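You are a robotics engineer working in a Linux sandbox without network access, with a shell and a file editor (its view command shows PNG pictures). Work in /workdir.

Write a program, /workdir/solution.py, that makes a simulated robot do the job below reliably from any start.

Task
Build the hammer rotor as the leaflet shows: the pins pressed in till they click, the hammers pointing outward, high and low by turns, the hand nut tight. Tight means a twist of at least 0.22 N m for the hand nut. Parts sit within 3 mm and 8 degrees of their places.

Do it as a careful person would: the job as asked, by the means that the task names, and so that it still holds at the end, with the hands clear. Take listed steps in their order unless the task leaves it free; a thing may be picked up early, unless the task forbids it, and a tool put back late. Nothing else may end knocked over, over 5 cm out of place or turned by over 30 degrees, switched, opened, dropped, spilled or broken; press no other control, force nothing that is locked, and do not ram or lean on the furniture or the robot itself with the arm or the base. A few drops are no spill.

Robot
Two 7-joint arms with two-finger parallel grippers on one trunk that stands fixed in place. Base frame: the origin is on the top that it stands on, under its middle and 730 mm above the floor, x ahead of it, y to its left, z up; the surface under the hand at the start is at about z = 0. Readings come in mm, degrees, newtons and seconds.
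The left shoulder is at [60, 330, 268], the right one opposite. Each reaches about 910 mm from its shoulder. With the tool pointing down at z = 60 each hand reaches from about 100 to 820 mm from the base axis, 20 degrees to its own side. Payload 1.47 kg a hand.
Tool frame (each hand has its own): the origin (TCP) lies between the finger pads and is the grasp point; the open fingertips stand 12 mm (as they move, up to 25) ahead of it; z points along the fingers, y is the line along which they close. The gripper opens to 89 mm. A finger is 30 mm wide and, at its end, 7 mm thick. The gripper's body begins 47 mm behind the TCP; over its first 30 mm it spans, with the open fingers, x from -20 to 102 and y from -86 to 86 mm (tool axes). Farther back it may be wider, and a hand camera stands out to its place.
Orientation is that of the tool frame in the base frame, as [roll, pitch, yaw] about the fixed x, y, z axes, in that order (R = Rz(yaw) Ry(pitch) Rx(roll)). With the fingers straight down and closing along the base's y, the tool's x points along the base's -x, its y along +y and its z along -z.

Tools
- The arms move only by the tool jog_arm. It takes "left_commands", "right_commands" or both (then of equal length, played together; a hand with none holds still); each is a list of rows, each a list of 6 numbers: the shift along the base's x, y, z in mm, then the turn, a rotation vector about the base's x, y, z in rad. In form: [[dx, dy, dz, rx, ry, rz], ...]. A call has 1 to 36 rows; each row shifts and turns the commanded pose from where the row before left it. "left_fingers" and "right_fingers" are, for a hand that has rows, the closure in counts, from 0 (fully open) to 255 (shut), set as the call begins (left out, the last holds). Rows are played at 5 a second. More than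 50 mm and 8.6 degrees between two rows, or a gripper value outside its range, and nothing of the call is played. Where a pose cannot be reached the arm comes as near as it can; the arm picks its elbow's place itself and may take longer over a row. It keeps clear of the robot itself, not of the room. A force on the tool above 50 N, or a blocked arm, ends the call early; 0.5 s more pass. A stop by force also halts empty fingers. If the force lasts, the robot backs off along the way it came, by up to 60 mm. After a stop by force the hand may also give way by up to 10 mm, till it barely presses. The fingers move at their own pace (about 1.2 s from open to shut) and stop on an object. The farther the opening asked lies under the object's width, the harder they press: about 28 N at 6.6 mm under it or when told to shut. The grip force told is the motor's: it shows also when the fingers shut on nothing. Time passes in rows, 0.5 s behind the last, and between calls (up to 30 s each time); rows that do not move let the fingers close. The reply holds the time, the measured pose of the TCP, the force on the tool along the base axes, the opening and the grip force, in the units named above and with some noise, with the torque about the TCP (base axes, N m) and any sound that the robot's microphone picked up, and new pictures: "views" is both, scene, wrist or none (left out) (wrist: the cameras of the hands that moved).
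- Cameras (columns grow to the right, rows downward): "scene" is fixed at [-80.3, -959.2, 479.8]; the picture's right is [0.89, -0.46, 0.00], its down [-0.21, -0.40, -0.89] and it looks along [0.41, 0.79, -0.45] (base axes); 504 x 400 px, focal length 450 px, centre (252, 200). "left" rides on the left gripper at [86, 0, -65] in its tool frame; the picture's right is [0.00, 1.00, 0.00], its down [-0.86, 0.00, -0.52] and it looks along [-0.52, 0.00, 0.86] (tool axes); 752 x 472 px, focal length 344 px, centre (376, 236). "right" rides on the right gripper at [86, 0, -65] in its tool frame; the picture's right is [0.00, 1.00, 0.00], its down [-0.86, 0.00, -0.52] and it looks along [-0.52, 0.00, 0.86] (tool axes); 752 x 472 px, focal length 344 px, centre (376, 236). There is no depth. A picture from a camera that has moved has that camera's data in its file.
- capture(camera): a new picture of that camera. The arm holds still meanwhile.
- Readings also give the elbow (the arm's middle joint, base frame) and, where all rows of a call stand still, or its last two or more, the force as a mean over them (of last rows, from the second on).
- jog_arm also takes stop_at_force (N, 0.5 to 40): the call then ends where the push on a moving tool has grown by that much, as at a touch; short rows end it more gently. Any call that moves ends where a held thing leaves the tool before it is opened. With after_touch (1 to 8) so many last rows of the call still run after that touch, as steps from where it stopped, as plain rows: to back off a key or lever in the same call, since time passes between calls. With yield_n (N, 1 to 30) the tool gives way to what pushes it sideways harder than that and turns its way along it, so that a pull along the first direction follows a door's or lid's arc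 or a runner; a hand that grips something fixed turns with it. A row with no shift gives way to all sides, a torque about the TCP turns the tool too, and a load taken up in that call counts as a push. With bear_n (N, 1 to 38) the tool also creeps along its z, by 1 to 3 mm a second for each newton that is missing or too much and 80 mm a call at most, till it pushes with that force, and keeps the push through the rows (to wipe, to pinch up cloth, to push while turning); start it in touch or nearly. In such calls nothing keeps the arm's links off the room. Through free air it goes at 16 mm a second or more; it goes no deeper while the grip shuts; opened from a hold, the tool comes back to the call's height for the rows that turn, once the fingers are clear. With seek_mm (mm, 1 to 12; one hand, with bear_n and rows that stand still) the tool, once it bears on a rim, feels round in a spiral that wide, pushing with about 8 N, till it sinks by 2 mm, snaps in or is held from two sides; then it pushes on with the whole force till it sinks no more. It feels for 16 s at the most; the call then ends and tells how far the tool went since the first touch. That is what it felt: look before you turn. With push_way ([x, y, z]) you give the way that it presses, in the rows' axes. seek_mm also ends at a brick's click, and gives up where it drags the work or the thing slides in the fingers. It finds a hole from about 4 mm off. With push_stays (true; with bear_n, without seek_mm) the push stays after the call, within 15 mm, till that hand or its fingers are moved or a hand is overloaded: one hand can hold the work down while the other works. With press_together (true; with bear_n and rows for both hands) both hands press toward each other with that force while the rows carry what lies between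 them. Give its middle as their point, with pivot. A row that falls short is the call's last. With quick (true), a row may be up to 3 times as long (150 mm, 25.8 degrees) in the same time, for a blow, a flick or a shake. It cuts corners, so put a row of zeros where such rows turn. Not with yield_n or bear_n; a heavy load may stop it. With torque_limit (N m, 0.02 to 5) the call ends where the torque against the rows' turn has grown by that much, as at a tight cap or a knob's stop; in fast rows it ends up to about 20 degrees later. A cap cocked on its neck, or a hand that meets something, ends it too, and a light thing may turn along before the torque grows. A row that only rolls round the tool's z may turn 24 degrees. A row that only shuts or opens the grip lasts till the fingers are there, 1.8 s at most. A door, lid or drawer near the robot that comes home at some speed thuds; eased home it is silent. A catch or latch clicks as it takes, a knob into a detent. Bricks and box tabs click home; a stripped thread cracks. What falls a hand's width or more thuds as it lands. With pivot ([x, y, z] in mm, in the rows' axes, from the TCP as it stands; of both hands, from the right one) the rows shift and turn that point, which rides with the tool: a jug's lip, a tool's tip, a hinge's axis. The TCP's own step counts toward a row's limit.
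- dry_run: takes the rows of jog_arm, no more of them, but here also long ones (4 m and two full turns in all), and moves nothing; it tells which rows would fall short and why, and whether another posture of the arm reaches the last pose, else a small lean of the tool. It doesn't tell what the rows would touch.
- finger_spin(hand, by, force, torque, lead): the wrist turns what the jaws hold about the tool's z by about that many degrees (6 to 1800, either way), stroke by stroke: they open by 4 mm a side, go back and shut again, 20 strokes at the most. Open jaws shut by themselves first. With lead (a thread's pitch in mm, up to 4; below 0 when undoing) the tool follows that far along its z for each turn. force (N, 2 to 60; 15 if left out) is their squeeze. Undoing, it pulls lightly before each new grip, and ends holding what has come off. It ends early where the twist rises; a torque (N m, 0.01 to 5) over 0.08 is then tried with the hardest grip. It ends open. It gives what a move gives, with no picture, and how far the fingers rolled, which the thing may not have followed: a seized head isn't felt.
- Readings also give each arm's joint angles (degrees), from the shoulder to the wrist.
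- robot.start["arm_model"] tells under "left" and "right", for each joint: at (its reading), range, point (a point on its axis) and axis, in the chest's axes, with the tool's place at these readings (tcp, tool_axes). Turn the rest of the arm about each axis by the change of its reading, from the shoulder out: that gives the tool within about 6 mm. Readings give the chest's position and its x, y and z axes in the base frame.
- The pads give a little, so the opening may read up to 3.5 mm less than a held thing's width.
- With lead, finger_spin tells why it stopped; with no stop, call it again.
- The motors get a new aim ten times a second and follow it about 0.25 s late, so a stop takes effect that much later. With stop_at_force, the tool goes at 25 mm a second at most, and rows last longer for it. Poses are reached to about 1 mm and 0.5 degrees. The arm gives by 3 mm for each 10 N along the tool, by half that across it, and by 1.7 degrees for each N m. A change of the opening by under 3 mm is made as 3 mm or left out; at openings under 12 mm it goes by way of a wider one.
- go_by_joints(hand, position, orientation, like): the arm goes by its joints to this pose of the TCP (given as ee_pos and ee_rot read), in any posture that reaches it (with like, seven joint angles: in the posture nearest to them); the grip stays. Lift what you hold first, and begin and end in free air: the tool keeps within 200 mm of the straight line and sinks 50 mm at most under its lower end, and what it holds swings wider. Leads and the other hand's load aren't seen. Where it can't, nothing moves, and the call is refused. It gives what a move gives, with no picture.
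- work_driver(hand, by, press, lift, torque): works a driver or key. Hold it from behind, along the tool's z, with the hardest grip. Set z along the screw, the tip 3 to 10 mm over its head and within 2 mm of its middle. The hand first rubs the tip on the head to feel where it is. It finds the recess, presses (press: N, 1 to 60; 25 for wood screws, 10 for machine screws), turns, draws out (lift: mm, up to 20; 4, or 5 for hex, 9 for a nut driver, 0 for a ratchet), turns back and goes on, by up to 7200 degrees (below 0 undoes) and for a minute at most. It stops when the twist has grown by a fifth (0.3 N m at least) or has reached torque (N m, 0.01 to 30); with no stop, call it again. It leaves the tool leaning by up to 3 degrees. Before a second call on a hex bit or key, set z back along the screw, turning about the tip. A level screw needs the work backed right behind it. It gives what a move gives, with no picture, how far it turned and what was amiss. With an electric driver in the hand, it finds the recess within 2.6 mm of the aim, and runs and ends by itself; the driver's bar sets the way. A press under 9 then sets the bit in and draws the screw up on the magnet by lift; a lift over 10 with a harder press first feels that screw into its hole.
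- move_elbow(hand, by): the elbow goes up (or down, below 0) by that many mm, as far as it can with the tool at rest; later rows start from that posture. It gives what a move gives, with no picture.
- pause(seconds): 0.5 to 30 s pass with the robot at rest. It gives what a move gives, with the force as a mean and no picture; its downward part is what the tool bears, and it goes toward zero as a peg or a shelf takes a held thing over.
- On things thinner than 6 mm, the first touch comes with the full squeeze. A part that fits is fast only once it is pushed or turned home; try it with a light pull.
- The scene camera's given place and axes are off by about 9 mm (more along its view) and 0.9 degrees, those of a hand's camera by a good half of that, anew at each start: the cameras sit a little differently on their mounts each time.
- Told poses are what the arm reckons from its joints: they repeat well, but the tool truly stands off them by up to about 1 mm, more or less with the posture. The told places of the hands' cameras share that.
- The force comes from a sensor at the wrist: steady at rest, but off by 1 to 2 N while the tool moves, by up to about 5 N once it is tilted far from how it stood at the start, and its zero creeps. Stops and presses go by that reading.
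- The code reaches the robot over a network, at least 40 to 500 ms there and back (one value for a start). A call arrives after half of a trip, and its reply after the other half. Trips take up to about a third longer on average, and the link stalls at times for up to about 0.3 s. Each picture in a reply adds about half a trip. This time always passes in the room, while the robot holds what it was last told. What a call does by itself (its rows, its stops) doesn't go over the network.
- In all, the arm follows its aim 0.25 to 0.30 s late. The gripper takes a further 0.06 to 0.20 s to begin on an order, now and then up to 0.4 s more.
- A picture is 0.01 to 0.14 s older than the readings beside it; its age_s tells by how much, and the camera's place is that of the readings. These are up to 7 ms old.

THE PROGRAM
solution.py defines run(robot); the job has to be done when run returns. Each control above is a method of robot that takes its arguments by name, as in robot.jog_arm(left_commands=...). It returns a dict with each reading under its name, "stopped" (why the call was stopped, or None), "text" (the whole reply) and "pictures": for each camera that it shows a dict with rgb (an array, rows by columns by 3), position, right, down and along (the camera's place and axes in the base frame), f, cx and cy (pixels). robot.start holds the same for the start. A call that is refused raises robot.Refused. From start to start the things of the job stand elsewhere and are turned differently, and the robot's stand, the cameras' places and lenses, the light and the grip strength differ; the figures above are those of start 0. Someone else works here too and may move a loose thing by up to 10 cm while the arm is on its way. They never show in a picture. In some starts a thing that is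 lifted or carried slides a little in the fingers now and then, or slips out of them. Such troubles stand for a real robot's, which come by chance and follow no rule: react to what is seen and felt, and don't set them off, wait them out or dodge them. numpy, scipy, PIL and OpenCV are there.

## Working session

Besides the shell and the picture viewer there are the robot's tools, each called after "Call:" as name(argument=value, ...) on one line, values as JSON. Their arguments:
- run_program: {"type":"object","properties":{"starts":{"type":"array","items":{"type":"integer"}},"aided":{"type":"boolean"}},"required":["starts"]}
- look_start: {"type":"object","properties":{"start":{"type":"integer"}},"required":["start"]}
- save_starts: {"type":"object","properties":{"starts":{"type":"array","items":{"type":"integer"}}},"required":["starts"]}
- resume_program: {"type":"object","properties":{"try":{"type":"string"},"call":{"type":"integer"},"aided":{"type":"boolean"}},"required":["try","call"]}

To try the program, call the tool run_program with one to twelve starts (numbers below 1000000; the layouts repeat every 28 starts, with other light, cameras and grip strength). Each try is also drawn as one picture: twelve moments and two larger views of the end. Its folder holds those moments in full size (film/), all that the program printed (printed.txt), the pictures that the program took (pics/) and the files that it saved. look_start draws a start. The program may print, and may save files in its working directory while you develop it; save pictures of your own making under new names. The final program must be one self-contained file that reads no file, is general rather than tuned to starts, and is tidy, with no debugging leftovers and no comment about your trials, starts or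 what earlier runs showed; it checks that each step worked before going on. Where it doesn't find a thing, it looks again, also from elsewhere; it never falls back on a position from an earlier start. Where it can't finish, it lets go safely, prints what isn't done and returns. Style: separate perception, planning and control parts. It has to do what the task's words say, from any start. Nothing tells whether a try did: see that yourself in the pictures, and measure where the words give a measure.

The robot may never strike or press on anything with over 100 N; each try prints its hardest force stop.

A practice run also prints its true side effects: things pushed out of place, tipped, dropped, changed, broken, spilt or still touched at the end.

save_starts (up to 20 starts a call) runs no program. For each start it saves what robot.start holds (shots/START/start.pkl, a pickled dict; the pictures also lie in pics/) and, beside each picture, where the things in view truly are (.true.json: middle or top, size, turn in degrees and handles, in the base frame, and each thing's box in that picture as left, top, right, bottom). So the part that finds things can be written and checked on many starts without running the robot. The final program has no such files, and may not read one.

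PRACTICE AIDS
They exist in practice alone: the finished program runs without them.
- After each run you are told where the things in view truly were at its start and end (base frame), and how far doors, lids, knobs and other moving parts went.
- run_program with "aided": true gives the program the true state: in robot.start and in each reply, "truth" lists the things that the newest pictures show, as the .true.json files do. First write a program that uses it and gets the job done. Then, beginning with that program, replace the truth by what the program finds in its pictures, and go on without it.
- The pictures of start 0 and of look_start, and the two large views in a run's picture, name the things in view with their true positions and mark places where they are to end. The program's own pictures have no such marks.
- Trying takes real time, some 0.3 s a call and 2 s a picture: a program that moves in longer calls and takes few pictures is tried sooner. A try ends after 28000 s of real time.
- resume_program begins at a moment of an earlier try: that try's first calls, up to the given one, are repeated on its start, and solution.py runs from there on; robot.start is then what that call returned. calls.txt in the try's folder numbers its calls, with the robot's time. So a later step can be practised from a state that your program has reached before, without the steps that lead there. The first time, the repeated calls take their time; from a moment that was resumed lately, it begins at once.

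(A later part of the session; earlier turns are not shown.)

```bash
cd /workdir && cat src/50_job*
```

```text
# ======================================================================================
# The job: looking round, and building the rotor step by step
# ======================================================================================

TABLE = ((0, -800), (960, 800))
ATTEMPTS = 8


class Lookout:
    """Keeps the world up to date by taking the hand cameras to where they see it."""

    def __init__(self, crew):
        self.crew, self.world = crew, crew.world

    def survey(self, second_look=False):
        return [view for hand in sorted(self.crew.hands, key=lambda hand: hand.parked)
                for view in self.crew.look_from(hand, survey_poses(hand.kinematics, second_look))]

    def look_round(self, hand, point, distance=300, count=3, skew=0):
        return self.crew.look_from(hand, plan_views(self.world, hand.kinematics, point, distance, count, skew=skew))

    def calibrate(self, hand):
        """Finds the true mount of a hand camera from views of the bare hub."""
        rotor = self.world.rotor
        for _ in range(3):
            point = rotor.pose.p + 40 * UP
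            views = self.look_round(hand, point, 350, 2, 25) + self.look_round(hand, point, 225, 3, -25)
            if len(views) >= 3 and (pose := calibrate(views, rotor.pose)):
                rotor.pose = pose
                return
            rotor.pose = find_hub(views[-2:]) or rotor.pose
        raise Mishap(f"the {hand.side} camera does not see the hub well")

    def get_bearings(self):
        world = self.world
        for hand in self.crew.hands:
            self.crew.unwind(hand)
        views = self.survey()
        if not (hub := find_hub(views) or find_hub(self.survey(second_look=True))):
            raise Mishap("the rotor hub is not to be seen")
        world.rotor = Thing(world.rotor_shape(), hub)
        world.fixtures = world.body + find_fixtures(Survey(views, *TABLE))
        for hand in sorted(self.crew.hands, key=lambda hand: hand.parked):
            self.calibrate(hand)
        self.take_stock(views if length(world.rotor.pose.p - hub.p) < 30 else self.survey())

    def take_stock(self, views):
        """Finds everything in the views, and looks again from elsewhere if something is missing."""
        self.read_table(views)
        if any(map(self.world.missing, PART_COUNTS)):
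            self.read_table(views + self.survey(second_look=True))

    def read_table(self, views):
        world = self.world
        survey = Survey(views, *TABLE)
        world.table = survey.table
        world.fixtures = max(world.body + find_fixtures(survey), world.fixtures, key=len)
        if (fit := find_rotor(survey, world.rotor)).quality > SEEN:
            world.rotor.pose = fit.pose
        known, world.parts = world.parts, []
        wanted = {shape: world.missing(shape) for shape in PART_COUNTS}
        world.parts = find_parts(survey, world.things(), wanted, known, world.doubts)

    def rotor_is_there(self, views, blockers=()):
        """Corrects the rotor's pose from the views; False if they do not show it about there."""
        fit = track(views, self.world.rotor, blockers)
        if fit.quality > SEEN and fit.points > 100:
            self.world.rotor.pose = fit.pose
            return True
        return False

    def look_for_rotor(self, hand):
        """Finds the rotor, and how its hammers point, from several sides; returns those views."""
        rotor = self.world.rotor
        views = self.look_round(hand, rotor.pose.p + 40 * UP, 310)
        fit = find_rotor(Survey(views, rotor.pose.p[:2] - 200, rotor.pose.p[:2] + 200), rotor) if views else Fit(rotor.pose)
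        if fit.quality < SEEN:
            raise Mishap("the rotor is not where it was")
        rotor.pose = fit.pose
        for seat in [seat for seat in self.world.mounted if seat.shape is HAMMER]:
            self.is_seated(views, seat)
        return views

    def is_seated(self, views, seat, least=SEEN):
        """Whether the views show a part on that seat; if so, it counts as part of the rotor from now on."""
        fit = find_seated(views, self.world, seat)
        off = fit.pose.p - (swung(seat, wrap(fit.pose.yaw - seat.pose.yaw), 4) if seat.shape is HAMMER else seat.pose).p
        if fit.quality < least or length(off[:2]) > 3 or not -3 < off[2] < 3.5 + NUT_TRAVEL * (seat.shape is NUT):
            return False
        self.world.mount(seat, {HAMMER: fit.pose, NUT: seat.pose.raised(off[2])}.get(seat.shape, seat.pose))
        return True

    def check_seat(self, hand, seat):
        """Makes sure, from where the hand is or else from all round, that a part sits on its seat."""
        views = [hand.look()]
        if not (self.rotor_is_there(views, [Thing(seat.shape, self.world.rotor.pose @ seat.pose)])
                and self.is_seated(views, seat) and seat not in self.world.askew()):
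            if not self.is_seated(self.look_for_rotor(hand), seat):
                raise Mishap("it is not to be seen on its seat")


class Job:
    def __init__(self, robot):
        self.crew = Crew(robot)
        self.hands, self.world = self.crew.hands, self.crew.world
        self.lookout = Lookout(self.crew)
        self.seats = [seat for step in leaflet_steps() for seat in step]
        self.clicked = set()
        self.tight = False

    def take(self, hand, part, grasp):
        """Picks up a part from over it; False if it has moved, so that the grasp must be planned anew."""
        fit = track([hand.look()], part, self.world.things([part]))
        tool = fit.pose @ part.pose.inverse() @ grasp.tool
        try:
            if fit.quality < SEEN:
                raise Mishap(f"the {part.shape.name} is not where it was")
            part.pose = fit.pose
            if length(tool.p - grasp.tool.p) > 3.5:
                return False
            reach_in(hand, tool)
            close_on(hand, grasp.width)
        except Mishap:
            self.world.doubts.append(part.pose.p)
            self.world.failed_grasps.append((hand, grasp.tool))
            hand.move(grasp.hover)
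            raise
        self.world.parts.remove(part)
        place = hand.pose.into((tool @ grasp.inhand).p) * [1, 0, 1]
        hand.load, hand.load_width = Thing(part.shape, Pose(place, grasp.inhand.R)), grasp.width
        if not hand.move(hand.aim.raised(30), 8) or not hand.load:
            raise Mishap(f"the {part.shape.name} did not come up in the fingers")
        return True

    def set_down(self, hand):
        """Puts the load on a free spot, upright if the grasp allows it."""
        load = hand.load
        for tool in itertools.islice(plan_set_down(self.world, hand.kinematics, load, hand.load_width, hand.aim), 12):
            if self.crew.go(hand, tool.raised(30), onward=[tool]):
                if load.shape is PIN and (tool @ load.pose).tilt < 45:
                    lower_onto(hand, tool, SOCKETS.top - BOARD_TOP, 6)
                else:
                    hand.feel_to(tool.raised(-4), 4, 12)
                release(hand, 40)
                pose = side_up(load.shape, tool @ load.pose)
                if pose.R[2, 2] > 0.7:
                    pose = upright(*pose.p[:2], support_heights(pose.p, self.world.fixtures) - load.shape.bottom, pose.yaw)
                self.world.parts.append(Thing(load.shape, pose))
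                return
        raise Mishap(f"there is no room to set the {load.shape.name} down")

    def go_to_part(self, seat):
        """Takes a hand over the handiest part for a seat, or else over a part that is in the way of one.

        Returns the hand, the part, the grasp, and whether that grasp takes the part straight to the seat.
        """
        world = self.world
        parts = sorted(world.loose(seat.shape), key=lambda part: part.pose.tilt + length(part.pose.p - world.rotor.pose.p) / 100)
        in_the_way = sorted((other for other in world.parts if other not in parts and gap(other, parts, 40) < 40),
                            key=lambda other: gap(other, parts, 40))
        for suits, part in [(True, part) for part in parts] + [(False, part) for part in parts + in_the_way]:
            for hand, grasp in plan_fetch(world, self.hands, part, seat) if suits else plan_restage(world, self.hands, part):
                if self.crew.go(hand, grasp.hover, grasp.opening, [grasp.tool.raised(rise) for rise in (0, 30, 80, 130)]):
                    return hand, part, grasp, suits
                world.failed_grasps.append((hand, grasp.tool))
        world.failed_grasps.clear()
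        world.doubts += [part.pose.p for part in parts]
        raise Mishap(f"no {seat.shape.name} {'can be reached' if parts else 'is to be seen'}")

    def fetch(self, seat):
        """Returns a hand that holds a part for the seat; a part that lies badly is first set down better."""
        for _ in range(6):
            hand, part, grasp, suits = self.go_to_part(seat)
            if self.take(hand, part, grasp):
                if suits:
                    return hand
                self.set_down(hand)
        raise Mishap(f"no {seat.shape.name} could be taken the right way up")

    def line_up(self, hand, seat):
        """Brings the load over its seat, as the camera sees both; returns the tool pose that seats it."""
        world = self.world
        for _ in range(4):
            load = hand.load
            spin = load and choose_spin(world, hand.kinematics, seat, load.pose, hand.angles[6])
            planned = spin is not None and tool_at_seat(world, seat, spin, load.pose)
            if not planned or not self.crew.go(hand, over_seat(planned, seat), onward=[planned]):
                raise Mishap("the hand cannot bring it to its seat")
            view = hand.look()
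            fit = find_load(view, load, [world.rotor])
            if not hand.load or fit.quality < SEEN:
                raise Mishap("it does not lie in the fingers as it did")
            load.pose = fit.pose
            if not self.lookout.rotor_is_there([view], hand.held()):
                self.lookout.look_for_rotor(hand)
            elif length(((tool := tool_at_seat(world, seat, spin, load.pose)).p - planned.p)[:2]) < 3:
                return tool
        raise Mishap("the part and its seat do not stay in line")

    def put_on(self, hand, seat):
        """Lowers the load onto its seat and lets go of it there."""
        rest, enough = {NUT: (NUT_TRAVEL, 1.6), PIN: (4, 4)}.get(seat.shape, (0, 6))
        for _ in range(3):
            tool = self.line_up(hand, seat)
            hand.heard_click = False
            if lower_onto(hand, tool.raised(rest), entry_height(seat) - rest, enough) or not hand.load:
                break
            hand.feel_to(hand.aim.at_height(over_seat(tool, seat).p[2]), 12, 25)
        else:
            raise Mishap("it does not go onto its seat")
        if hand.load and seat.shape is PIN:
            self.press_pin(hand, seat, (9, 12, 15))
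        if hand.load and seat.shape is NUT:
            self.start_thread(hand)
        release(hand, max(140 - hand.pose.p[2], 35))

    def press_pin(self, hand, seat, forces):
        """Presses on the pin that the hand holds or touches, until it clicks."""
        centre = hand.held()[0].pose.p if hand.load else hand.aim.p
        ends = [free_turn(self.world, hand.kinematics, hand.aim.raised(3), hand.opening, centre, most) for most in (20, -20)]
        twist_in(hand, centre, ends, forces)
        if hand.heard_click:
            self.clicked.add(seat)

    def start_thread(self, hand):
        """Turns the held nut about the shaft as far as the wrist allows, so that its thread catches."""
        centre = self.world.rotor.pose.p
        end = free_turn(self.world, hand.kinematics, hand.aim, hand.opening, centre, -200)
        hand.play([turned(hand.aim, centre, angle).raised(NUT_PITCH * angle / 360)
                   for angle in np.linspace(0, end, int(-end / 8) + 2)], torque_limit=0.15)

    def fill(self, seat):
        if seat not in self.world.mounted:
            hand = self.fetch(seat)
            self.put_on(hand, seat)
            self.lookout.check_seat(hand, seat)
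        if seat.shape is PIN and seat not in self.clicked:
            self.press_home(seat)
        if seat.shape is HAMMER:
            self.point_hammers()

    def press_home(self, seat):
        """Presses with the shut fingertips on a pin that stands in its hole but has not clicked."""
        top = self.world.rotor.pose.out(seat.pose.p + PIN.top * UP)
        for hand, turned_by in itertools.product(self.crew.nearest_first(top), (0, 60, -60, 120, -120)):
            tool = Pose(top + fingertip(0) * UP, about_z(hand.kinematics.bearing(top) + 180 + turned_by) @ FINGERS_DOWN)
            if gap(Thing(hand_shape(0), tool), self.world.fixtures) > 15 and self.crew.go(hand, tool.raised(50), 0, [tool]):
                before, hand.heard_click = self.world.rotor.pose, False
                if not self.lookout.rotor_is_there([hand.look()]):
                    raise Mishap("the rotor is not where it was")
                tool = self.world.rotor.pose @ before.inverse() @ tool
                if hand.feel_to(tool.raised(-5), 6) and hand.above(tool) > -2:
                    self.press_pin(hand, seat, (18, 28, 36))
                hand.move(tool.raised(50))
                break
        if seat not in self.clicked:
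            raise Mishap("it does not click home")

    def point_hammers(self):
        """Swings each hammer that has turned on its pin outward again."""
        for _ in range(8):
            if not any(map(self.swing_hammer, self.world.askew())):
                break

    def swing_hammer(self, seat):
        """Guides a hammer outward between the fingers, and looks at the outcome; False if no hand gets there."""
        width = GRIPS[HAMMER][0]
        for hand in self.crew.nearest_first(self.world.rotor.pose.p):
            arc = plan_swing(self.world, hand.kinematics, seat)
            if arc and self.crew.go(hand, arc[0].at_height(150), width + 14, [arc[0], arc[-1]]):
                if not hand.feel_to(arc[0], 5, 25):
                    hand.set_opening(width + 2)
                    hand.play(arc[1:], stop_at_force=8)
                    hand.set_opening(width + 14)
                hand.move(hand.aim.at_height(150))
                self.lookout.look_for_rotor(hand)
                return True
        return False

    def tighten(self, seat):
        """Screws the nut down until it withstands the twist, and looks whether it lies on the washer."""
        world = self.world
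        for hand in self.crew.nearest_first(world.rotor.pose.p):
            tool, stroke = plan_stroke(world, hand.kinematics, world.rotor.pose @ world.mounted[seat])
            onward = [screwed(tool, angle) for angle in np.linspace(0, stroke, 4)]
            if stroke >= 70 and self.crew.go(hand, tool.raised(35), GRIPS[NUT][0] + 14, onward):
                break
        else:
            raise Mishap("no hand can turn it")
        before = world.rotor.pose
        if not self.lookout.rotor_is_there([hand.look()]):
            raise Mishap("the rotor is not where it was")
        tool = tool.shifted(world.rotor.pose.p - before.p)
        reach_in(hand, tool)
        twist = screw_down(hand, stroke, world.mounted[seat].p[2] - seat.pose.p[2] + 3)
        hand.move(hand.aim.raised(35))
        world.mount(seat, seat.pose)
        views = self.lookout.look_for_rotor(hand)
        if not self.lookout.is_seated(views, seat) or world.mounted[seat].p[2] > seat.pose.p[2] + 2.5:
            raise Mishap("it does not lie on the washer")
        if twist < TIGHT:
            raise Mishap(f"it withstood only {twist:.2f} N m")
        self.tight = True
        print(f"The hand nut withstood {twist:.2f} N m.")

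    def finish(self, seat):
        if not self.tight:
            self.tighten(seat)
        else:
            self.lookout.look_for_rotor(self.crew.nearest_first(self.world.rotor.pose.p)[0])
        self.point_hammers()
        if self.world.askew(7.5):
            raise Mishap("a hammer does not point outward")

    def recover(self, seat):
        """Frees the hands and looks at everything afresh, closely where the trouble was."""
        hand = min(self.hands, key=lambda hand: hand.parked)
        place = (hand.pose @ upright(0, 0, fingertip(hand.opening))).at_height(20).p
        back_off(hand)
        if hand.load:
            self.set_down(hand)
        views = self.lookout.look_round(hand, place)
        if (seat not in self.world.mounted and length((place - self.world.rotor.pose.out(seat.pose.p))[:2]) < 30
                and self.lookout.rotor_is_there(views) and self.lookout.is_seated(views, seat, CLEARLY_SEEN)):
            return
        self.lookout.take_stock(views + self.lookout.survey())

    def persist(self, label, step, seat=None):
        """Does a step, and after a mishap tries it again; the work at a seat from a fresh look at things."""
        for attempt in range(ATTEMPTS):
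            try:
                if attempt and seat:
                    self.recover(seat)
                return step(seat) if seat else step()
            except Mishap as mishap:
                print(f"{label}: {mishap}")
        raise Mishap(f"Gave up at: {label}")

    def build(self):
        self.persist("first look", self.lookout.get_bearings)
        for seat in self.seats:
            self.persist(seat.label, self.fill, seat)
        self.persist("tightening the hand nut", self.finish, self.seats[-1])

    def clear_hands(self):
        """Lets go of anything held where it cannot fall, and takes the arms out of the way."""
        for hand in self.hands:
            with suppress(Mishap):
                back_off(hand)
                if hand.load:
                    self.set_down(hand)
            with suppress(Mishap):
                if hand.load:
                    hand.feel_to(hand.aim.at_height(0), 4, 25)
                    release(hand, 40)
                self.crew.park(hand)

    def undone(self):
        return ([f"{seat.label} is not on the rotor" for seat in self.seats if seat not in self.world.mounted]
                + [f"{seat.label} has not clicked" for seat in self.world.mounted
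                   if seat.shape is PIN and seat not in self.clicked]
                + [f"{seat.label} does not point outward" for seat in self.world.askew(7.5)]
                + ["the hand nut is not tight"] * (not self.tight))


def run(robot):
    job = Job(robot)
    try:
        job.build()
        print("The rotor is built.")
    except Mishap as mishap:
        print(mishap, *job.undone(), sep="\nNot done: ")
    finally:
        job.clear_hands()
```

```bash
cd /workdir && cat src/25_find*
```

```text
FLAT = freedom((4, 4, 0), (0, 0, 5))
FREE = freedom((4, 4, 4), (15, 15, 15))
SEEN = 0.35
CLEARLY_SEEN = 0.5
COLOURS = {SHORT: "brass", LONG: "dark", NUT: "red"}
YAWS = {DISC: range(0, 90, 5), HAMMER: range(0, 180, 5), WASHER: [0], NUT: [0]}
# Tilts and heights at which a round part leans on the edge of a board.
LEANING_ON_BOARD = {SHORT: ((26, 9.3), (38, 10)), LONG: ((-72, 15),), NUT: ((18, 13),)}


def correlate(image, kernel):
    return cv2.filter2D(image.astype(np.float32), -1, kernel.astype(np.float32), borderType=cv2.BORDER_CONSTANT)


def is_table(colours):
    return (np.abs(colours[..., 1]) < 0.095) & (np.abs(colours[..., 2]) < 0.065) & (colours[..., 0] > -0.9)


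class TableTop:
    """Where the table top was seen, in 2 mm cells from the corner low."""

    def __init__(self, bare, low):
        self.bare, self.low = bare, low
        wide = cv2.morphologyEx(bare.astype(np.uint8), cv2.MORPH_OPEN, np.ones((9, 9)))
        self.outline = cv2.convexHull((low + 2 * np.argwhere(wide | (not wide.any()))).astype(np.float32))

    def is_bare(self, point, radius):
        """Whether nothing but table top shows round that point."""
        cells = ((point[:2] + grid(radius, 2)[:, :2] - self.low) / 2).round().astype(int)
        return np.all((cells >= 0) & (cells < self.bare.shape)) and self.bare[tuple(cells.T)].mean() > 0.97

    def bears(self, point):
        return cv2.pointPolygonTest(self.outline, (float(point[0]), float(point[1])), True) > 5


class Survey:
    """Several views, laid over each other on a rectangle of the table."""

    def __init__(self, views, low, high):
        self.views, self.low, self.high = views, np.array(low, float), np.array(high, float)
        self.free = [255 * view.free_of_fingers().astype(np.uint8) for view in views]

    def cell_counts(self, step):
        return tuple(int(count) for count in np.ceil((self.high - self.low) / step))

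    def layers(self, step, z, image_of, reach=math.inf):
        """Yields each view, the window of cells that it covers at height z, its image there, and where that is valid."""
        for view, free in zip(self.views, self.free):
            camera = view.camera
            corners = view.on_level(view.size * np.array([[0, 0], [0, 1], [1, 0], [1, 1]]), z)[:, :2]
            corners = (np.clip(corners, camera.p[:2] - reach, camera.p[:2] + reach) - self.low) / step
            first, last = np.clip([corners.min(0), corners.max(0)], 0, self.cell_counts(step)).astype(int)
            rows, columns = map(int, last - first)
            if min(rows, columns) < 4:
                continue
            lens = np.array([[view.focal, 0, view.centre[0]], [0, view.focal, view.centre[1]], [0, 0, 1]])
            origin = (*(self.low + step * first), z) - camera.p
            warp = lens @ camera.R.T @ np.column_stack([(0, step, 0), (step, 0, 0), origin])
            image, valid = (cv2.warpPerspective(source, warp, (columns, rows), flags=cv2.INTER_LINEAR | cv2.WARP_INVERSE_MAP)
                            for source in (image_of(view), free))
            yield view, tuple(map(slice, first, last)), image, cv2.erode(valid, np.ones((3, 3))) == 255

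    @cached_property
    def colour_maps(self):
        """For each 2 mm cell its median colour (NaN where no view shows it), and whether any view shows table there."""
        stack = np.full((len(self.views), *self.cell_counts(2), 3), 127, np.int8)
        count, table = np.zeros(self.cell_counts(2), int), np.zeros(self.cell_counts(2), bool)
        for layer, (_, window, image, valid) in zip(stack, self.layers(2, BOARD_TOP, View.colours)):
            layer[window][valid] = np.clip(np.round(50 * image[valid]), -126, 126)
            count[window] += valid
            table[window] |= valid & is_table(image)
        stack.sort(0)
        middle = sum(np.take_along_axis(stack, rank[None, ..., None], 0)[0] / np.float32(100)
                     for rank in ((count - 1) // 2, count // 2))
        return np.where(count[..., None] > 0, middle, np.nan), table

    @property
    def colours(self):
        return self.colour_maps[0]

    @cached_property
    def table(self):
        return TableTop(is_table(self.colours), self.low)

    def edge_map(self, z):
        """Mean edge direction of the views at height z, in 1.25 mm cells."""
        total = np.zeros((*self.cell_counts(1.25), 2), np.float32)
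        count = np.full((*self.cell_counts(1.25), 1), 0.5, np.float32)
        for view, window, image, valid in self.layers(1.25, z, lambda view: view.tones, 480):
            total[window] += edge_directions(image, view.grain)[0] * valid[..., None]
            count[window] += valid[..., None]
        return total / count

    def peaks(self, score_maps, step, count, apart):
        """Yields (score, number of the map, position) of the highest peaks in a series of score maps."""
        best, layer = np.full(self.cell_counts(step), -1, np.float32), np.zeros(self.cell_counts(step), np.uint8)
        for number, scores in enumerate(score_maps):
            layer[scores > best] = number
            np.maximum(best, scores, out=best)
        for _ in range(count):
            cell = np.unravel_index(best.argmax(), best.shape)
            yield best[cell], layer[cell], self.low + step * np.array(cell)
            cv2.circle(best, (int(cell[1]), int(cell[0])), int(apart / step), -1.0, -1)

    def outline_peaks(self, shape, rest, yaws, count):
        """Poses at which the edges that the shape shows from above are found best."""
        local, tangents = shape.edges(rest.into(rest.p + 1e5 * UP))
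        heights = rest.out(local)[:, 2]
        z = np.sort(heights)[len(heights) // 2]
        keep, half = np.abs(heights - z) < 2, int(shape.extent / 1.25) + 2
        edges = cv2.split(self.edge_map(z))

        def scores(yaw):
            R = about_z(yaw) @ rest.R
            cells = tuple(((local[keep] @ R.T)[:, :2] / 1.25 + half).round().astype(int).T)
            tx, ty, _ = (tangents[keep] @ R.T).T
            kernels = np.zeros((2, 2 * half + 1, 2 * half + 1))
            np.add.at(kernels[0], cells, (tx * tx - ty * ty) / len(tx))
            np.add.at(kernels[1], cells, -2 * tx * ty / len(tx))
            return sum(map(correlate, edges, kernels))

        return [Pose(np.array([*place, rest.p[2]]), about_z(yaws[layer]) @ rest.R)
                for score, layer, place in self.peaks(map(scores, yaws), 1.25, count, 20) if score > 0.2]

    def likeness(self, colour):
        """From 0 to 1 for each cell: how clearly it is "brass", "red", "dark", or "gleam" (a thin bright streak)."""
        light, warm, green = cv2.split(np.nan_to_num(self.colours))
        if colour == "gleam":
            brush = cv2.getStructuringElement(cv2.MORPH_ELLIPSE, (7, 7))
            return np.clip(cv2.morphologyEx(light, cv2.MORPH_TOPHAT, brush) / 0.4, 0, 1)
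        if colour == "dark":
            around = cv2.medianBlur(np.clip(160 + 50 * light, 0, 255).astype(np.uint8), 41) / np.float32(50) - 3.2
            return np.clip((around - light - 0.25) / 0.9, 0, 1) * (warm < 0.08)
        return np.clip((warm - 0.1) / 0.3, 0, 1) * ((green < -0.2) if colour == "red" else (green > -0.15))

    def spots(self, colour, radius):
        """Level poses at the middles of the patches of that colour and about that radius."""
        likeness = cv2.GaussianBlur(self.likeness(colour), (0, 0), radius / 3)
        likeness *= likeness >= cv2.dilate(likeness, np.ones((5, 5)))
        return [upright(*place, 0) for score, _, place in self.peaks([likeness], 2, 300, 14) if score > 0.15]

    def streaks(self, colour, half_length, half_width):
        """Level poses along the streaks of that colour and about that size."""
        mask, x, y = np.sqrt(self.likeness(colour)), half_length, half_width
        regions = [(mask, -x, -x / 3, -y, y), (mask, -x / 3, x / 3, -y, y), (mask, x / 3, x, -y, y),
                   (1 - 0.7 * mask, -x, x, y + 2, y + 8), (1 - 0.7 * mask, -x, x, -y - 8, -y - 2),
                   (1 - 0.7 * mask, x + 3, x + 13, -y, y), (1 - 0.7 * mask, -x - 13, -x - 3, -y, y)]
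        return [pose for _, pose in self.best_rectangle(regions, range(0, 180, 6), 300, 16, step=2)]

    def best_rectangle(self, regions, yaws, count, apart, step=4):
        """Poses at which each (mask, x0, x1, y0, y1) of the regions is filled best by its mask, with their scores."""
        half = int(max(math.hypot(max(map(abs, r[1:3])), max(map(abs, r[3:]))) for r in regions) / step) + 1
        ticks = step * np.arange(-half, half + 1.0)
        cells = np.stack([*np.meshgrid(ticks, ticks, indexing="ij"), np.zeros((len(ticks),) * 2)], -1)
        masks = [mask[::step // 2, ::step // 2] for mask, *_ in regions]

        def scores(yaw):
            x, y, _ = np.moveaxis(cells @ about_z(yaw), -1, 0)
            kernels = [(x >= x0) & (x <= x1) & (y >= y0) & (y <= y1) for _, x0, x1, y0, y1 in regions]
            return math.prod(correlate(mask, kernel / kernel.sum()) for mask, kernel in zip(masks, kernels))

        return [(score, upright(*place, 0, yaws[layer]))
                for score, layer, place in self.peaks(map(scores, yaws), step, count, apart)]

    def views_of(self, point, blockers=(), most=5):
        """The nearest views in which the point is in plain sight."""
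        seeing = []
        for view, free in zip(self.views, self.free):
            pixel, eye = view.project(point), view.camera.p
            if (view.inside(pixel, 12) and free[int(pixel[1]), int(pixel[0])]
                    and not any(thing.hides([point], eye)[0] for thing in blockers if thing.shape is LEAFLET)):
                seeing.append(view)
        return sorted(seeing, key=lambda view: length(view.camera.p - point))[:most]


def find_hub(views):
    """Rough pose of the bare hub from single views, so that the cameras need not be calibrated; or None."""
    sightings = []
    for view in views:
        middle = view.on_level(view.centre, 0)[:2]
        for spot in Survey([view], middle - 400, middle + 400).outline_peaks(FLANGE, upright(0, 0, 0), [0], 2):
            pose = best_slide([view], HUB, [spot @ upright(0, 0, 0, yaw) for yaw in range(0, 90, 3)], grid(3, 1))
            hub = hub_in_view(view, pose, 10)
            spindle = judge([view], SPINDLE, hub.pose)
            if hub.points > 200 and hub.quality > 0.45 and spindle.points > 50 and spindle.quality > 0.3:
                sightings.append((hub.quality * spindle.quality, hub.pose))
    if not sightings:
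        return None
    _, best = max(sightings, key=lambda sighting: sighting[0] * sum(
        merit for merit, pose in sightings if length(pose.p - sighting[1].p) < 30))
    return upright(*best.p[:2], 0, best.yaw)


def find_boards(survey):
    """The two grey boards with their sockets, rails and pedestal."""
    unseen = 0.4 * np.isnan(survey.colours[..., 0])
    grey, table = (survey.colours[..., 1] < -0.18) + unseen, is_table(survey.colours) + unseen
    x, y = BOARD.solids[0].high[:2]
    regions = [(grey, -x, x, -y, y)] * 2 + [(table, x, x + 16, -y, y), (table, -x - 16, -x, -y, y),
                                            (table, -x, x, y, y + 16), (table, -x, x, -y - 16, -y)]
    things = []
    for score, pose in survey.best_rectangle(regions, range(0, 180, 3), 2, 200):
        if score < 0.08:
            continue
        views = survey.views_of(pose.p, most=6)
        pose = refine(views, BOARD, pose, FLAT, reaches=(7, 4, 2.5, 1.5)).pose
        shape, pose = max(itertools.product((SOCKETS, RAILS), (pose, pose @ upright(0, 0, 0, 180))),
                          key=lambda choice: judge(views, *choice).quality)
        things += [Thing(BOARD, pose), Thing(shape, pose)] + [Thing(PEDESTAL, pose)] * (shape is RAILS)
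    return things


def find_leaflet(survey, boards):
    """The leaflet's stand: a straight foot with table before it and at both its ends, and a sheet that rises from it."""
    colours, table = survey.colour_maps
    paper = (colours[..., 1] < -0.08).astype(np.uint8)
    for board in boards:
        corners = (board.surface()[:, 1::-1] - survey.low[::-1]) / 2
        cv2.fillConvexPoly(paper, cv2.convexHull(corners.astype(np.int32)), 0)
    w = LEAFLET_WIDTH / 2
    regions = [(paper, 4, 40, -w, -w / 3), (paper, 4, 40, -w / 3, w / 3), (paper, 4, 40, w / 3, w),
               (table, -20, 4, -w, w), (1 - paper, -20, 4, -w, w), (table, 4, 40, w, w + 28), (table, 4, 40, -w - 28, -w)]
    faces = [best_slide(survey.views, SHEET, [Pose(foot.p, foot.R @ about_z(yaw) @ about_y(-LEAFLET_SLOPE))
                                              for yaw in range(-3, 4)], grid(24, 2))
             for score, foot in survey.best_rectangle(regions, range(0, 360, 3), 5, 60) if score > 0.05]
    fits = [refine(survey.views, SHEET, face, FLAT, reaches=(5, 3, 2)) for face in faces]
    return [Thing(LEAFLET, fit.pose) for fit in sorted(fits, key=lambda fit: (0.1 - fit.quality) * fit.points)[:1]]


def find_fixtures(survey):
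    boards = find_boards(survey)
    return boards + find_leaflet(survey, boards)


def supports(things):
    """Those of the things, and of the rotor's members, that have a level top: each with the height of that top."""
    tops = {BOARD: BOARD_TOP, RAILS: RAIL_TOP, PEDESTAL: RAIL_TOP}
    found = [(thing, tops[thing.shape]) for thing in things if thing.shape in tops]
    tops = {HUB: FLANGE_TOP, HAMMER: HAMMER.top, DISC: DISC.solids[1].z1}
    return found + [(Thing(member.shape, thing.pose @ member.pose), round(member.pose.p[2] + tops[member.shape]))
                    for thing in things if isinstance(thing.shape, Group)
                    for member in thing.shape.members if member.shape in tops]


def support_heights(points, things):
    """For each point, the height of the top that a part would lie on there."""
    flat = np.asarray(points) * [1, 1, 0]
    return np.max([flat[..., 2]] + [z * (thing.distance(flat + (z - 2) * UP) < 0) for thing, z in supports(things)], axis=0)


def lowest(shape, pose):
    return pose.out(shape.surface)[:, 2].min()


def laid(shape, spot, turns, things):
    """The part in each of the turns, on each of the tops near the spot."""
    heights = set(support_heights(spot.p + grid(shape.extent + 6, 5), things))
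    poses = [Pose(spot.p * [1, 1, 0], spot.R @ R) for R in turns]
    return [pose.raised(z - lowest(shape, pose)) for pose in poses for z in heights]


def tipped(tilts, step=15):
    """Turns by each of the tilts, to sides that are about a step apart."""
    return [about_z(yaw) @ about_y(tilt) @ about_z(-yaw) for tilt in tilts
            for yaw in np.linspace(0, 360, int(360 * math.sin(math.radians(tilt)) / step) + 1, endpoint=False)]


def usual_poses(survey, shape, things):
    """Yields groups of poses; each group holds the ways in which a part may have been laid out at one place."""
    if shape is PIN:
        for rack in (thing for thing in things if thing.shape is SOCKETS):
            yield from ([rack.pose @ upright(x, y, BOARD_TOP - PIN.bottom)] for x, y in SOCKET_PLACES)
    elif shape in COLOURS:
        boards = [thing for thing in things if thing.shape is BOARD]
        turns = tipped((0, 90, 180)) if shape is NUT else tipped((0, 90))[:14]
        for spot in survey.spots(COLOURS[shape], shape.solids[0].radius):
            ring = 20 * circle(1, 24)[0]
            downhill = -support_heights(spot.p + ring, boards) @ ring
            yield laid(shape, spot, turns, boards) + [
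                Pose(spot.p + z * UP, about_z(heading(downhill)) @ about_y(tilt))
                for tilt, z in LEANING_ON_BOARD[shape] if length(downhill) > 1]
    else:
        rest = upright(0, 0, (BOARD_TOP if shape is DISC else RAIL_TOP) - shape.bottom)
        yield from ([pose] for pose in survey.outline_peaks(shape, rest, YAWS[shape], PART_COUNTS[shape] + 3))


def fallen_poses(survey, shape, things):
    """Like usual_poses, for a part that has fallen and may lean on anything."""
    def free(spots, most=6):
        return itertools.islice((spot for spot in spots if is_free(survey, spot.p, things)), most)

    if shape is PIN:
        streaks = [spot @ upright(0, aside, 0) for spot in free(survey.streaks("gleam", 32, 2.5)) for aside in (-4, 0, 4)]
        searches = [(streaks, [about_y(tilt) for tilt in range(50, 131, 5)])]
        searches += [(free(survey.outline_peaks(PIN, upright(0, 0, z - PIN.bottom), [0], 20)), [np.eye(3)])
                     for z in (0, BOARD_TOP)]
    elif shape is HAMMER:
        searches = [(free(survey.streaks("dark", 28, 10)),
                     [about_z(yaw) @ about_y(pitch) @ about_x(roll) for yaw, pitch, roll
                      in itertools.product((-7, 0, 7), range(-27, 28, 9), (-40, -20, 0, 20, 40, 90))])]
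    else:
        searches = []
        if shape in COLOURS:
            turns = tipped(range(0, 181 if shape is NUT else 91, 18), 18)
            searches.append((free(survey.spots(COLOURS[shape], shape.solids[0].radius), 10), turns))
        if shape in YAWS:
            turns = tipped((0, 7, 14, 21), 7) if shape is DISC else tipped((0, 15, 30))
            for z in {0, 4, 12} | {z for _, z in supports(things)}:
                searches.append((free(survey.outline_peaks(shape, upright(0, 0, z - shape.bottom), YAWS[shape], 5), 2), turns))
    return (laid(shape, spot, turns, things) for spots, turns in searches for spot in spots)


def is_free(survey, point, things):
    """Whether a place is on the table, in sight, and not taken by one of the things."""
    height = support_heights(point, things)
    over = point * [1, 1, 0] + np.outer([height + 3, height + 10], UP)
    return ((height > 0 or survey.table.bears(point)) and len(survey.views_of(over[1], things)) >= 2
            and all(thing.distance(over).min() > 0 for thing in things if thing.shape is not SOCKETS))


def along_pin(views, pose, heights, sideways=0.0):
    """Lightness, for each view, of the pin's near side at those heights on it and so far off its axis."""
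    rows = []
    for view in views:
        toward = unit(pose.into(view.camera.p) * [1, 1, 0])
        points = np.outer(heights, UP) + 4.9 * toward + sideways * np.cross(UP, toward)
        rows.append(sample(view.tones, view.project(pose.out(points))[None])[0, :, 0] / TONE_UNIT)
    return np.array(rows)


def gleam(views, pose):
    """From 0 to 1: how much of a lying pin's back is brighter than both its flanks."""
    left, back, right = (np.array([along_pin(views, pose, range(-26, 27, 4), side) for side in sides])
                         for sides in ((-6.5, -5), (-1.5, 0, 1.5), (5, 6.5)))
    return np.clip((back.max(0) - np.maximum(left.min(0), right.min(0))) / 0.2, 0, 1).mean()


def allow_for_shine(views, shape, fit):
    """A pin mirrors what is round it, so that its outline is faint; when it lies, its gleam tells more."""
    if shape is not PIN:
        return fit
    return replace(fit, quality=fit.quality * (0.6 + gleam(views, fit.pose) if fit.pose.tilt > 30 else 1.3))


def ring_down(views, pose, blockers):
    """The pose of a pin, turned end for end if need be, at which the dark snap ring shows at its foot."""
    def merit(pose):
        line = along_pin(views, pose, SNAP_RING + np.arange(-3, 3.1, 0.75))
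        shade = (np.minimum(line[:, :3].max(1), line[:, -3:].max(1)) - line[:, 3:-3].min(1)).mean()
        return shade + judge(views, PIN, pose, blockers).quality

    shifts = np.outer(np.arange(-7, 7.1, 0.5), pose.R[:, 2]) * (pose.tilt > 30)
    return max((slide(views, PIN, Pose(pose.p, pose.R @ about_x(flip)), shifts, blockers)[1] for flip in (0, 180)), key=merit)


def settle(views, shape, pose, blockers):
    """Fits a part freely, then sets it on the top that bears it; squarely, unless something props it up."""
    pose = refine(views, shape, pose, FREE, blockers, (3, 2, 1.5)).pose
    axis = pose.R[:, 2]
    square = np.sign(axis[2]) * UP if pose.tilt < 45 else unit(axis * [1, 1, 0])
    props = [thing for thing in blockers if thing.surface()[:, 2].max() > lowest(shape, pose) + 4.5]
    heights = set(support_heights(pose.out(shape.surface), blockers))
    fits = []
    for R, bonus in [(turn(swing(axis, square)) @ pose.R, 0.05)] + [(pose.R, 0.0)] * bool(gap(Thing(shape, pose), props) < 4):
        foot = lowest(shape, Pose(pose.p, R))
        rise = min((z - foot for z in heights), key=abs)
        fit = refine(views, shape, Pose(pose.p + rise * (rise > -4) * UP, R), FLAT, blockers, (2, 1.5))
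        fits.append((fit.quality + bonus, fit))
    fit = max(fits, key=lambda rated: rated[0])[1]
    in_socket = any(thing.shape is SOCKETS and thing.distance(fit.pose.p - 25 * UP) < 0 for thing in blockers)
    if shape is PIN and not in_socket:
        fit = judge(views, PIN, ring_down(views, fit.pose, blockers), blockers)
    return allow_for_shine(views, shape, fit)


def overlaps(thing, others):
    """Whether the thing would stick deep in one of the others."""
    points = np.vstack([thing.surface(), thing.pose.p])
    return any(other.distance(points).min() < -3.0 or thing.distance(other.pose.p) < (6 if other.shape is thing.shape else 1)
               for other in others if not (thing.shape is PIN and other.shape is SOCKETS))


def sightings(survey, shape, groups, things, doubts):
    """Yields (merit, part) for the best fits in each group of poses; a place that proved wrong before counts less."""
    for poses in groups:
        if is_free(survey, poses[0].p, things):
            views = survey.views_of(poses[0].p, things)
            shifts = grid(10 if len(poses) > 1 and shape is not PIN else 2.6, 1.25)
            tried = sorted((slide(views, shape, pose, shifts) for pose in poses), key=lambda result: -result[0])
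            for fit in (settle(views, shape, pose, things) for score, pose in tried[:3] if score > 0.17):
                if fit.quality > SEEN and fit.points > 50:
                    doubt = 0.1 * sum(length(fit.pose.p - place) < 10 for place in doubts)
                    yield fit.quality * fit.points / (fit.points + 20) - doubt, Thing(shape, fit.pose)


def find_parts(survey, things, wanted, known=(), doubts=()):
    """The wanted number of loose parts of each shape; the search widens until all are seen clearly."""
    def lacks(parts, shape):
        return sum(part.shape is shape for part in parts) < wanted[shape]

    def choose(least):
        parts = []
        for merit, part in sorted(seen, key=lambda sighting: -sighting[0]):
            if merit > least and lacks(parts, part.shape) and not overlaps(part, things + parts):
                parts.append(part)
        return parts

    def last_poses(survey, shape, things):
        return [[part.pose] for part in known if part.shape is shape]

    seen, clear = [], []
    for search, shape in itertools.product((last_poses, usual_poses, fallen_poses), wanted):
        if lacks(clear, shape):
            seen += sightings(survey, shape, search(survey, shape, things + clear), things + clear, doubts)
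            clear = choose(CLEARLY_SEEN)
    return choose(-math.inf)


def track(views, thing, blockers=(), radius=12):
    """Fit of a thing that is looked for on its support, within radius of where it was."""
    shifted = best_slide(views, thing.shape, [thing.pose], grid(radius, 1), blockers)
    stayed, moved = (allow_for_shine(views, thing.shape, refine(views, thing.shape, pose, FLAT, blockers, (5, 3, 1.5)))
                     for pose in (thing.pose, shifted))
    return moved if moved.quality > stayed.quality + 0.06 else stayed


def find_rotor(survey, rotor):
    """Fit of the partly built rotor, wherever the survey shows it; its spindle tells it from the loose disc."""
    def merit(fit):
        views = survey.views_of(fit.pose.p + 40 * UP, most=3)
        spindle = judge(views, SPINDLE, fit.pose, [Thing(rotor.shape, fit.pose)])
        change = length(fit.pose.p - rotor.pose.p) / 2000 + abs(wrap(fit.pose.yaw - rotor.pose.yaw)) / 9000
        return (fit.quality + 0.5 * spindle.quality) * (fit.points > 200) - change

    plate = next((member for member in rotor.shape.members if member.shape is DISC), Thing(FLANGE, upright(0, 0, 0)))
    fits = [track(survey.views_of(rotor.pose.p + 40 * UP, most=3), rotor)]
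    for spot in survey.outline_peaks(plate.shape, plate.pose, [0], 3):
        views = survey.views_of(spot.p, most=3)
        pose = best_slide(views, rotor.shape, [upright(*spot.p[:2], 0, yaw) for yaw in range(0, 180, 3)], grid(3, 1))
        fits += [refine(views, rotor.shape, pose @ upright(0, 0, 0, quarter), FLAT) for quarter in (0, 90, 180, 270)]
    return max(fits, key=merit)


def find_load(view, load, blockers):
    """Fit, in the tool frame, of the held part; the farther it seems to have slid, the plainer that has to be."""
    start, y = view.tool @ load.pose, view.tool.R[:, 1]
    x, pads = unit(np.cross(y, UP)), view.tool.out([0, 0, fingertip(view.opening) - 6])

    def slip(fit):
        across = (fit.pose.p - start.p) @ np.cross(y, unit(start.p - view.camera.p))
        return abs(across), math.degrees(length(swing(fit.pose.R[:, 2], start.R[:, 2])))

    def merit(fit):
        return (fit.quality - 0.3) * min(fit.points / max(stayed.points, 1), 1) - 0.008 * sum(slip(fit))

    basis = freedom((0.3, 0.5, 2), (1, 3, 1), np.column_stack([x, y, UP]))
    stayed, fits = refine([view], load.shape, start, basis, blockers), []
    for angle in range(-32, 33, 8):
        R = turn(math.radians(angle) * y)
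        _, pose = slide([view], load.shape, Pose(pads + R @ (start.p - pads), R @ start.R), grid(10, 0.7, x / 12, UP), blockers)
        fits.append(refine([view], load.shape, pose, basis, blockers))
    moved = max(fits, key=merit)
    fit = moved if merit(moved) > merit(stayed) + 0.06 else stayed
    shift, angle = slip(fit)
    return replace(fit, pose=view.tool.inverse() @ fit.pose if shift > 1.3 or angle > 4.5 else load.pose)


def find_seated(views, world, seat):
    """Fit, in the hub's frame, of the part on a seat; a hammer may have swung and sagged on its pin."""
    hub, others = world.rotor.pose, [Thing(world.rotor_shape(but=seat), world.rotor.pose)]
    pose = hub @ seat.pose
    if seat.shape is HAMMER:
        tried = [(slide(views, HAMMER, hub @ swung(seat, angle, sag), grid(1, 1), others), abs(angle))
                 for angle in range(-110, 111, 2) for sag in (0, 4, 8)]
        (_, pose), _ = max(tried, key=lambda trial: trial[0][0] - min(trial[1], 30) / 400)
    elif seat.shape is NUT:
        pose = best_slide(views, NUT, [pose.raised(dz) for dz in np.arange(0, 12, 0.5)], grid(1, 1), others)
    fit = refine(views, seat.shape, pose, freedom((1, 1, 2), (3, 3, 4), pose.R), others, (5, 3, 1.5))
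    return replace(fit, pose=hub.inverse() @ fit.pose)
```

```bash
cd /workdir && cat dbg.py full.py; cat lg; cat t20.py
```

```text
# ---- development harness ----
import pickle, time, base64, traceback, re
np.set_printoptions(precision=2, suppress=True, linewidth=200)
_SHAPES = {v.name: v for v in list(globals().values()) if isinstance(v, Shape)}
_LOG = open('log.txt', 'w')
_print = print
def log(*a):
    _print(*a, file=_LOG, flush=True)
def print(*a):
    log('##', *a); _print(*a)

class Logged:
    def __init__(self, robot):
        self._r, self.start, self.Refused, self.n = robot, robot.start, robot.Refused, 0
    def __getattr__(self, name):
        f = getattr(self._r, name)
        def call(**kw):
            r = f(**kw); self.n += 1
            if r.get('pictures') and 'truth' in r: _TRUTH[:] = r['truth']
            side = kw.get('hand') or ('left' if 'left_commands' in kw else 'right' if 'right_commands' in kw else self.__dict__.get('last', 'left'))
            self.last = side
            args = {k: (len(v) if 'commands' in k else v) for k, v in kw.items() if k not in ('like', 'position', 'orientation')}
            if name == 'dry_run':
                if 'fall short' in r['text']: log(self.n, name, args, r['text'][:400])
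            else:
                extra = [l for l in r['text'].split('\n') if not re.match(r'(time|left_|right_|chest|left joints|right joints)', l)]
                log(self.n, 't%.0f cpu%.0f' % (r.get('time', -1), time.process_time()), name, args, r.get(side + '_ee_pos'), r.get(side + '_ee_rot'), 'F', r.get(side + '_force'), 'T', r.get(side + '_torque'),
                    'w', r.get(side + '_grip_width'), r.get(side + '_finger_force'), 'q', np.round(r.get(side + '_joint angles')).astype(int).tolist(), 'ez%d' % r[side + '_elbow'][2], 'STOP' if r['stopped'] else '', '|', ' '.join(extra).replace("; the commanded pose now lies on the row's line, as far along as the tool got", '').replace('the force on the tool changed by as much as was asked', 'asked force')[:500])
            return r
        return call

def dump(job):
    w = job.world
    t = lambda x: (x.shape.name, x.pose.p.tolist(), x.pose.R.tolist())
    return dict(fixtures=[t(x) for x in w.fixtures], parts=[t(x) for x in w.parts], rotor=t(w.rotor) if w.rotor else None,
                members=[t(x) for x in w.rotor.shape.members] if w.rotor else [],
                mounted={s.label: (p.p.tolist(), p.R.tolist()) for s, p in w.mounted.items()}, clicked=[s.label for s in job.clicked], tight=job.tight,
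                hands={h.side: (h.mount.error.p.tolist(), h.mount.error.R.tolist(), h.mount.known, h.parked, t(h.load) if h.load else None, h.load_width) for h in job.hands})

class _Bare:
    def is_bare(self, p, r): return 150 < p[0] < 620

def restore(job, d):
    w = job.world
    P = lambda p, R: Pose(np.array(p), np.array(R))
    t = lambda x: Thing(_SHAPES[x[0]], P(*x[1:]))
    w.fixtures, w.parts = [t(x) for x in d['fixtures']], [t(x) for x in d['parts']]
    S = {s.label: s for s in job.seats}
    w.mounted = {S[k]: P(*v) for k, v in d['mounted'].items()}
    w.rotor = Thing(w.rotor_shape(), P(*d['rotor'][1:])) if d['rotor'] else None
    w.table = _Bare()
    job.clicked, job.tight = {S[k] for k in d['clicked']}, d['tight']
    for h in job.hands:
        p, R, k, parked, load, h.load_width = d['hands'][h.side]
        h.mount.error, h.mount.known, h.parked, h.load = P(p, R), k, parked, t(load) if load else None

_REC = []
_TRUTH = []
def mark(job, tag=''):
    _REC.append(dict(n=job.hands[0].robot.n, tag=tag, state=dump(job)))
    log('== mark', job.hands[0].robot.n, tag, 'cpu%.0f wall%.0f' % (time.process_time(), time.time() - _T0))
_T0 = time.time()

def spy(name, after, owner=None):
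    f = getattr(owner, name) if owner else globals()[name]
    def g(*a, **k):
        r = f(*a, **k)
        try: after(r, *a, **k)
        except Exception: log(traceback.format_exc())
        return r
    setattr(owner, name, g) if owner else globals().__setitem__(name, g)
def _d(a, b): return '%s %s' % ((a.p - b.p).round(1), np.degrees(rotvec_of(a.R @ b.R.T)).round(1))
def _q(f): return 'q%.2f n%d' % (f.quality, f.points)
def _true(name, p):
    c = [t for t in _TRUTH if t['name'].endswith(name)]
    if not c: return ''
    t = min(c, key=lambda t: length(np.array(t['centre']) - p))
    return 'TRUE-est %s y%s T%s' % ((np.array(t['centre']) - p).round(1), t.get('yaw'), t.get('tilt'))
spy('track', lambda r, v, t, *a, **k: log('  # track', t.shape.name, _d(r.pose, t.pose), _q(r), _true('hub' if t.shape.name == 'rotor' else t.shape.name, r.pose.p + 53 * UP * (t.shape.name == 'rotor'))))
spy('find_load', lambda r, v, l, *a: log('  # load', _d(r.pose, l.pose), _q(r), _true(l.shape.name, (v.tool @ r.pose).p)))
spy('find_seated', lambda r, v, w, s: log('  # seated', s.label, _d(s.pose.inverse() @ r.pose, upright(0, 0, 0)), _q(r)))
spy('find_rotor', lambda r, s, t: log('  # find_rotor', _d(r.pose, t.pose), _q(r)))
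spy('find_hub', lambda r, v: log('  # find_hub', r and r.p))
spy('calibrate', lambda r, v, g: log('  # calibrate', len(v), r and _d(r, g), v[0].mount.error.p, [round(judge([x], HUB, r or g).quality, 2) for x in v]))
spy('find_parts', lambda r, s, th, *a: log('  # parts', *['%s %s%s q%.2f;' % (p.shape.name[:5], ','.join('%.0f' % c for c in p.pose.p), ' T%d' % p.pose.tilt * int(p.pose.tilt > 1), judge(s.views_of(p.pose.p, th), p.shape, p.pose, th).quality) for p in sorted(r, key=lambda p: p.shape.name)]))
spy('read_table', lambda r, lo, v: log('  # fixtures', [(t.shape.name, t.pose.p.round().tolist(), round(t.pose.yaw)) for t in lo.world.fixtures[3:]]), Lookout)
spy('go_to_part', lambda r, j, s: log('  # plan', s.label, r[0].side, r[1].pose.p.round(), 'T%d' % r[1].pose.tilt, 'direct' if r[3] else 'RESTAGE', 'lean%d' % r[2].tool.tilt, r[2].inhand.p, 'cost%.1f' % r[2].cost), Job)
spy('lower_onto', lambda r, h, t, e, n: log('  # lowered', r, (h.pose.p - t.p).round(1), 'entry', round(e, 1)))
spy('persist', lambda r, j, label, *a: mark(j, 'done ' + label), Job)
spy('fetch', lambda r, j, s: mark(j, 'holding ' + s.label), Job)
spy('set_down', lambda r, j, h: mark(j, 'set down'), Job)
_recover = Job.recover
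def _rec(job, seat): mark(job, 'recover'); _recover(job, seat)
Job.recover = _rec

def run(robot):
    robot = Logged(robot)
    robot.n = OFFSET
    job = Job(robot)
    init = View.__init__
    def recording(self, picture, mount, tool, opening):
        init(self, picture, mount, tool, opening)
        _REC.append(dict(n=robot.n, tag='view', side=[h.side for h in job.hands if h.mount is mount][0], pic={k: v for k, v in picture.items() if k != 'rgb'},
                         tool=(tool.p, tool.R), opening=opening, state=dump(job), truth=list(_TRUTH)))
    View.__init__ = recording
    try:
        if STATE:
            restore(job, STATE); job.lookout.get_bearings = lambda: None
        main(job)
    except Exception:
        print(traceback.format_exc())
    mark(job, 'end')
    import resource; log('maxrss', resource.getrusage(resource.RUSAGE_SELF).ru_maxrss // 1024)
    pickle.dump(dict(rec=_REC, start={**{k: v for k, v in robot.start.items() if k != 'pictures'}, 'arm_model': ARM_MODEL or robot.start['arm_model']}), open('rec.pkl', 'wb'))
def main(job):
    try:
        job.build(); print('built')
    except Mishap as m:
        print(m, job.undone())
    job.clear_hands()
#!/bin/bash
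# lg [run-prefix] : compact log of a run (default newest)
d=$(ls -d /workdir/runs/${1}* | tail -1)
sed -E "s/ cpu[0-9]+//; s/'(left|right)_commands': /\1 /; s/'(left|right)_fingers': /f/; s/jog_arm //; s/ q \[[^]]*\]//; s/'//g; s/, / /g" $d/log.txt
from dev import *
import pickle
def plans(job,parts=None):
    w=job.world; out=[]
    for p in parts or w.parts:
        seats=[s for s in job.seats if s.shape is p.shape]; seat=([s for s in seats if s not in w.mounted] or seats)[0]; t=time.time()
        r=next(plan_fetch(w,job.hands,p,seat),None); k='D'
        if r is None: r=next(plan_restage(w,job.hands,p),None); k='R'
        if r and k=='R': k+='' if best_release(p.shape,r[1].inhand,r[1].width)[3] else 'lie'
        if not r or k!='D' or p.pose.tilt>45 or time.time()-t>3: out.append('%s %s T%d %s %.0fs'%(p.shape.name[:5],p.pose.p.round().astype(int).tolist(),p.pose.tilt,r and k+r[0].side[0]+'%d'%r[1].tool.tilt,time.time()-t))
    return '; '.join(out)
if __name__=='__main__':
  for run in sys.argv[1:]:
    R=pickle.load(open(f'runs/{run}/rec.pkl','rb'))['rec']
    ns=[r['n'] for r in R if r['tag']=='view']; ds=[r['n'] for r in R if r['tag'] in('dropped','recover')]
    d=ds[0] if ds and '25' not in run else 0
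    V=list(loadrun(run,[n for n in ns if n>d][:19 if d else 16]).values())
    job=loadjob(run,d or 86); job.world.parts=[]; job.world.fixtures=job.world.body; job.lookout.read_table(V)
    print(run,job.world.rotor.pose.p,len(job.world.parts),plans(job))
```

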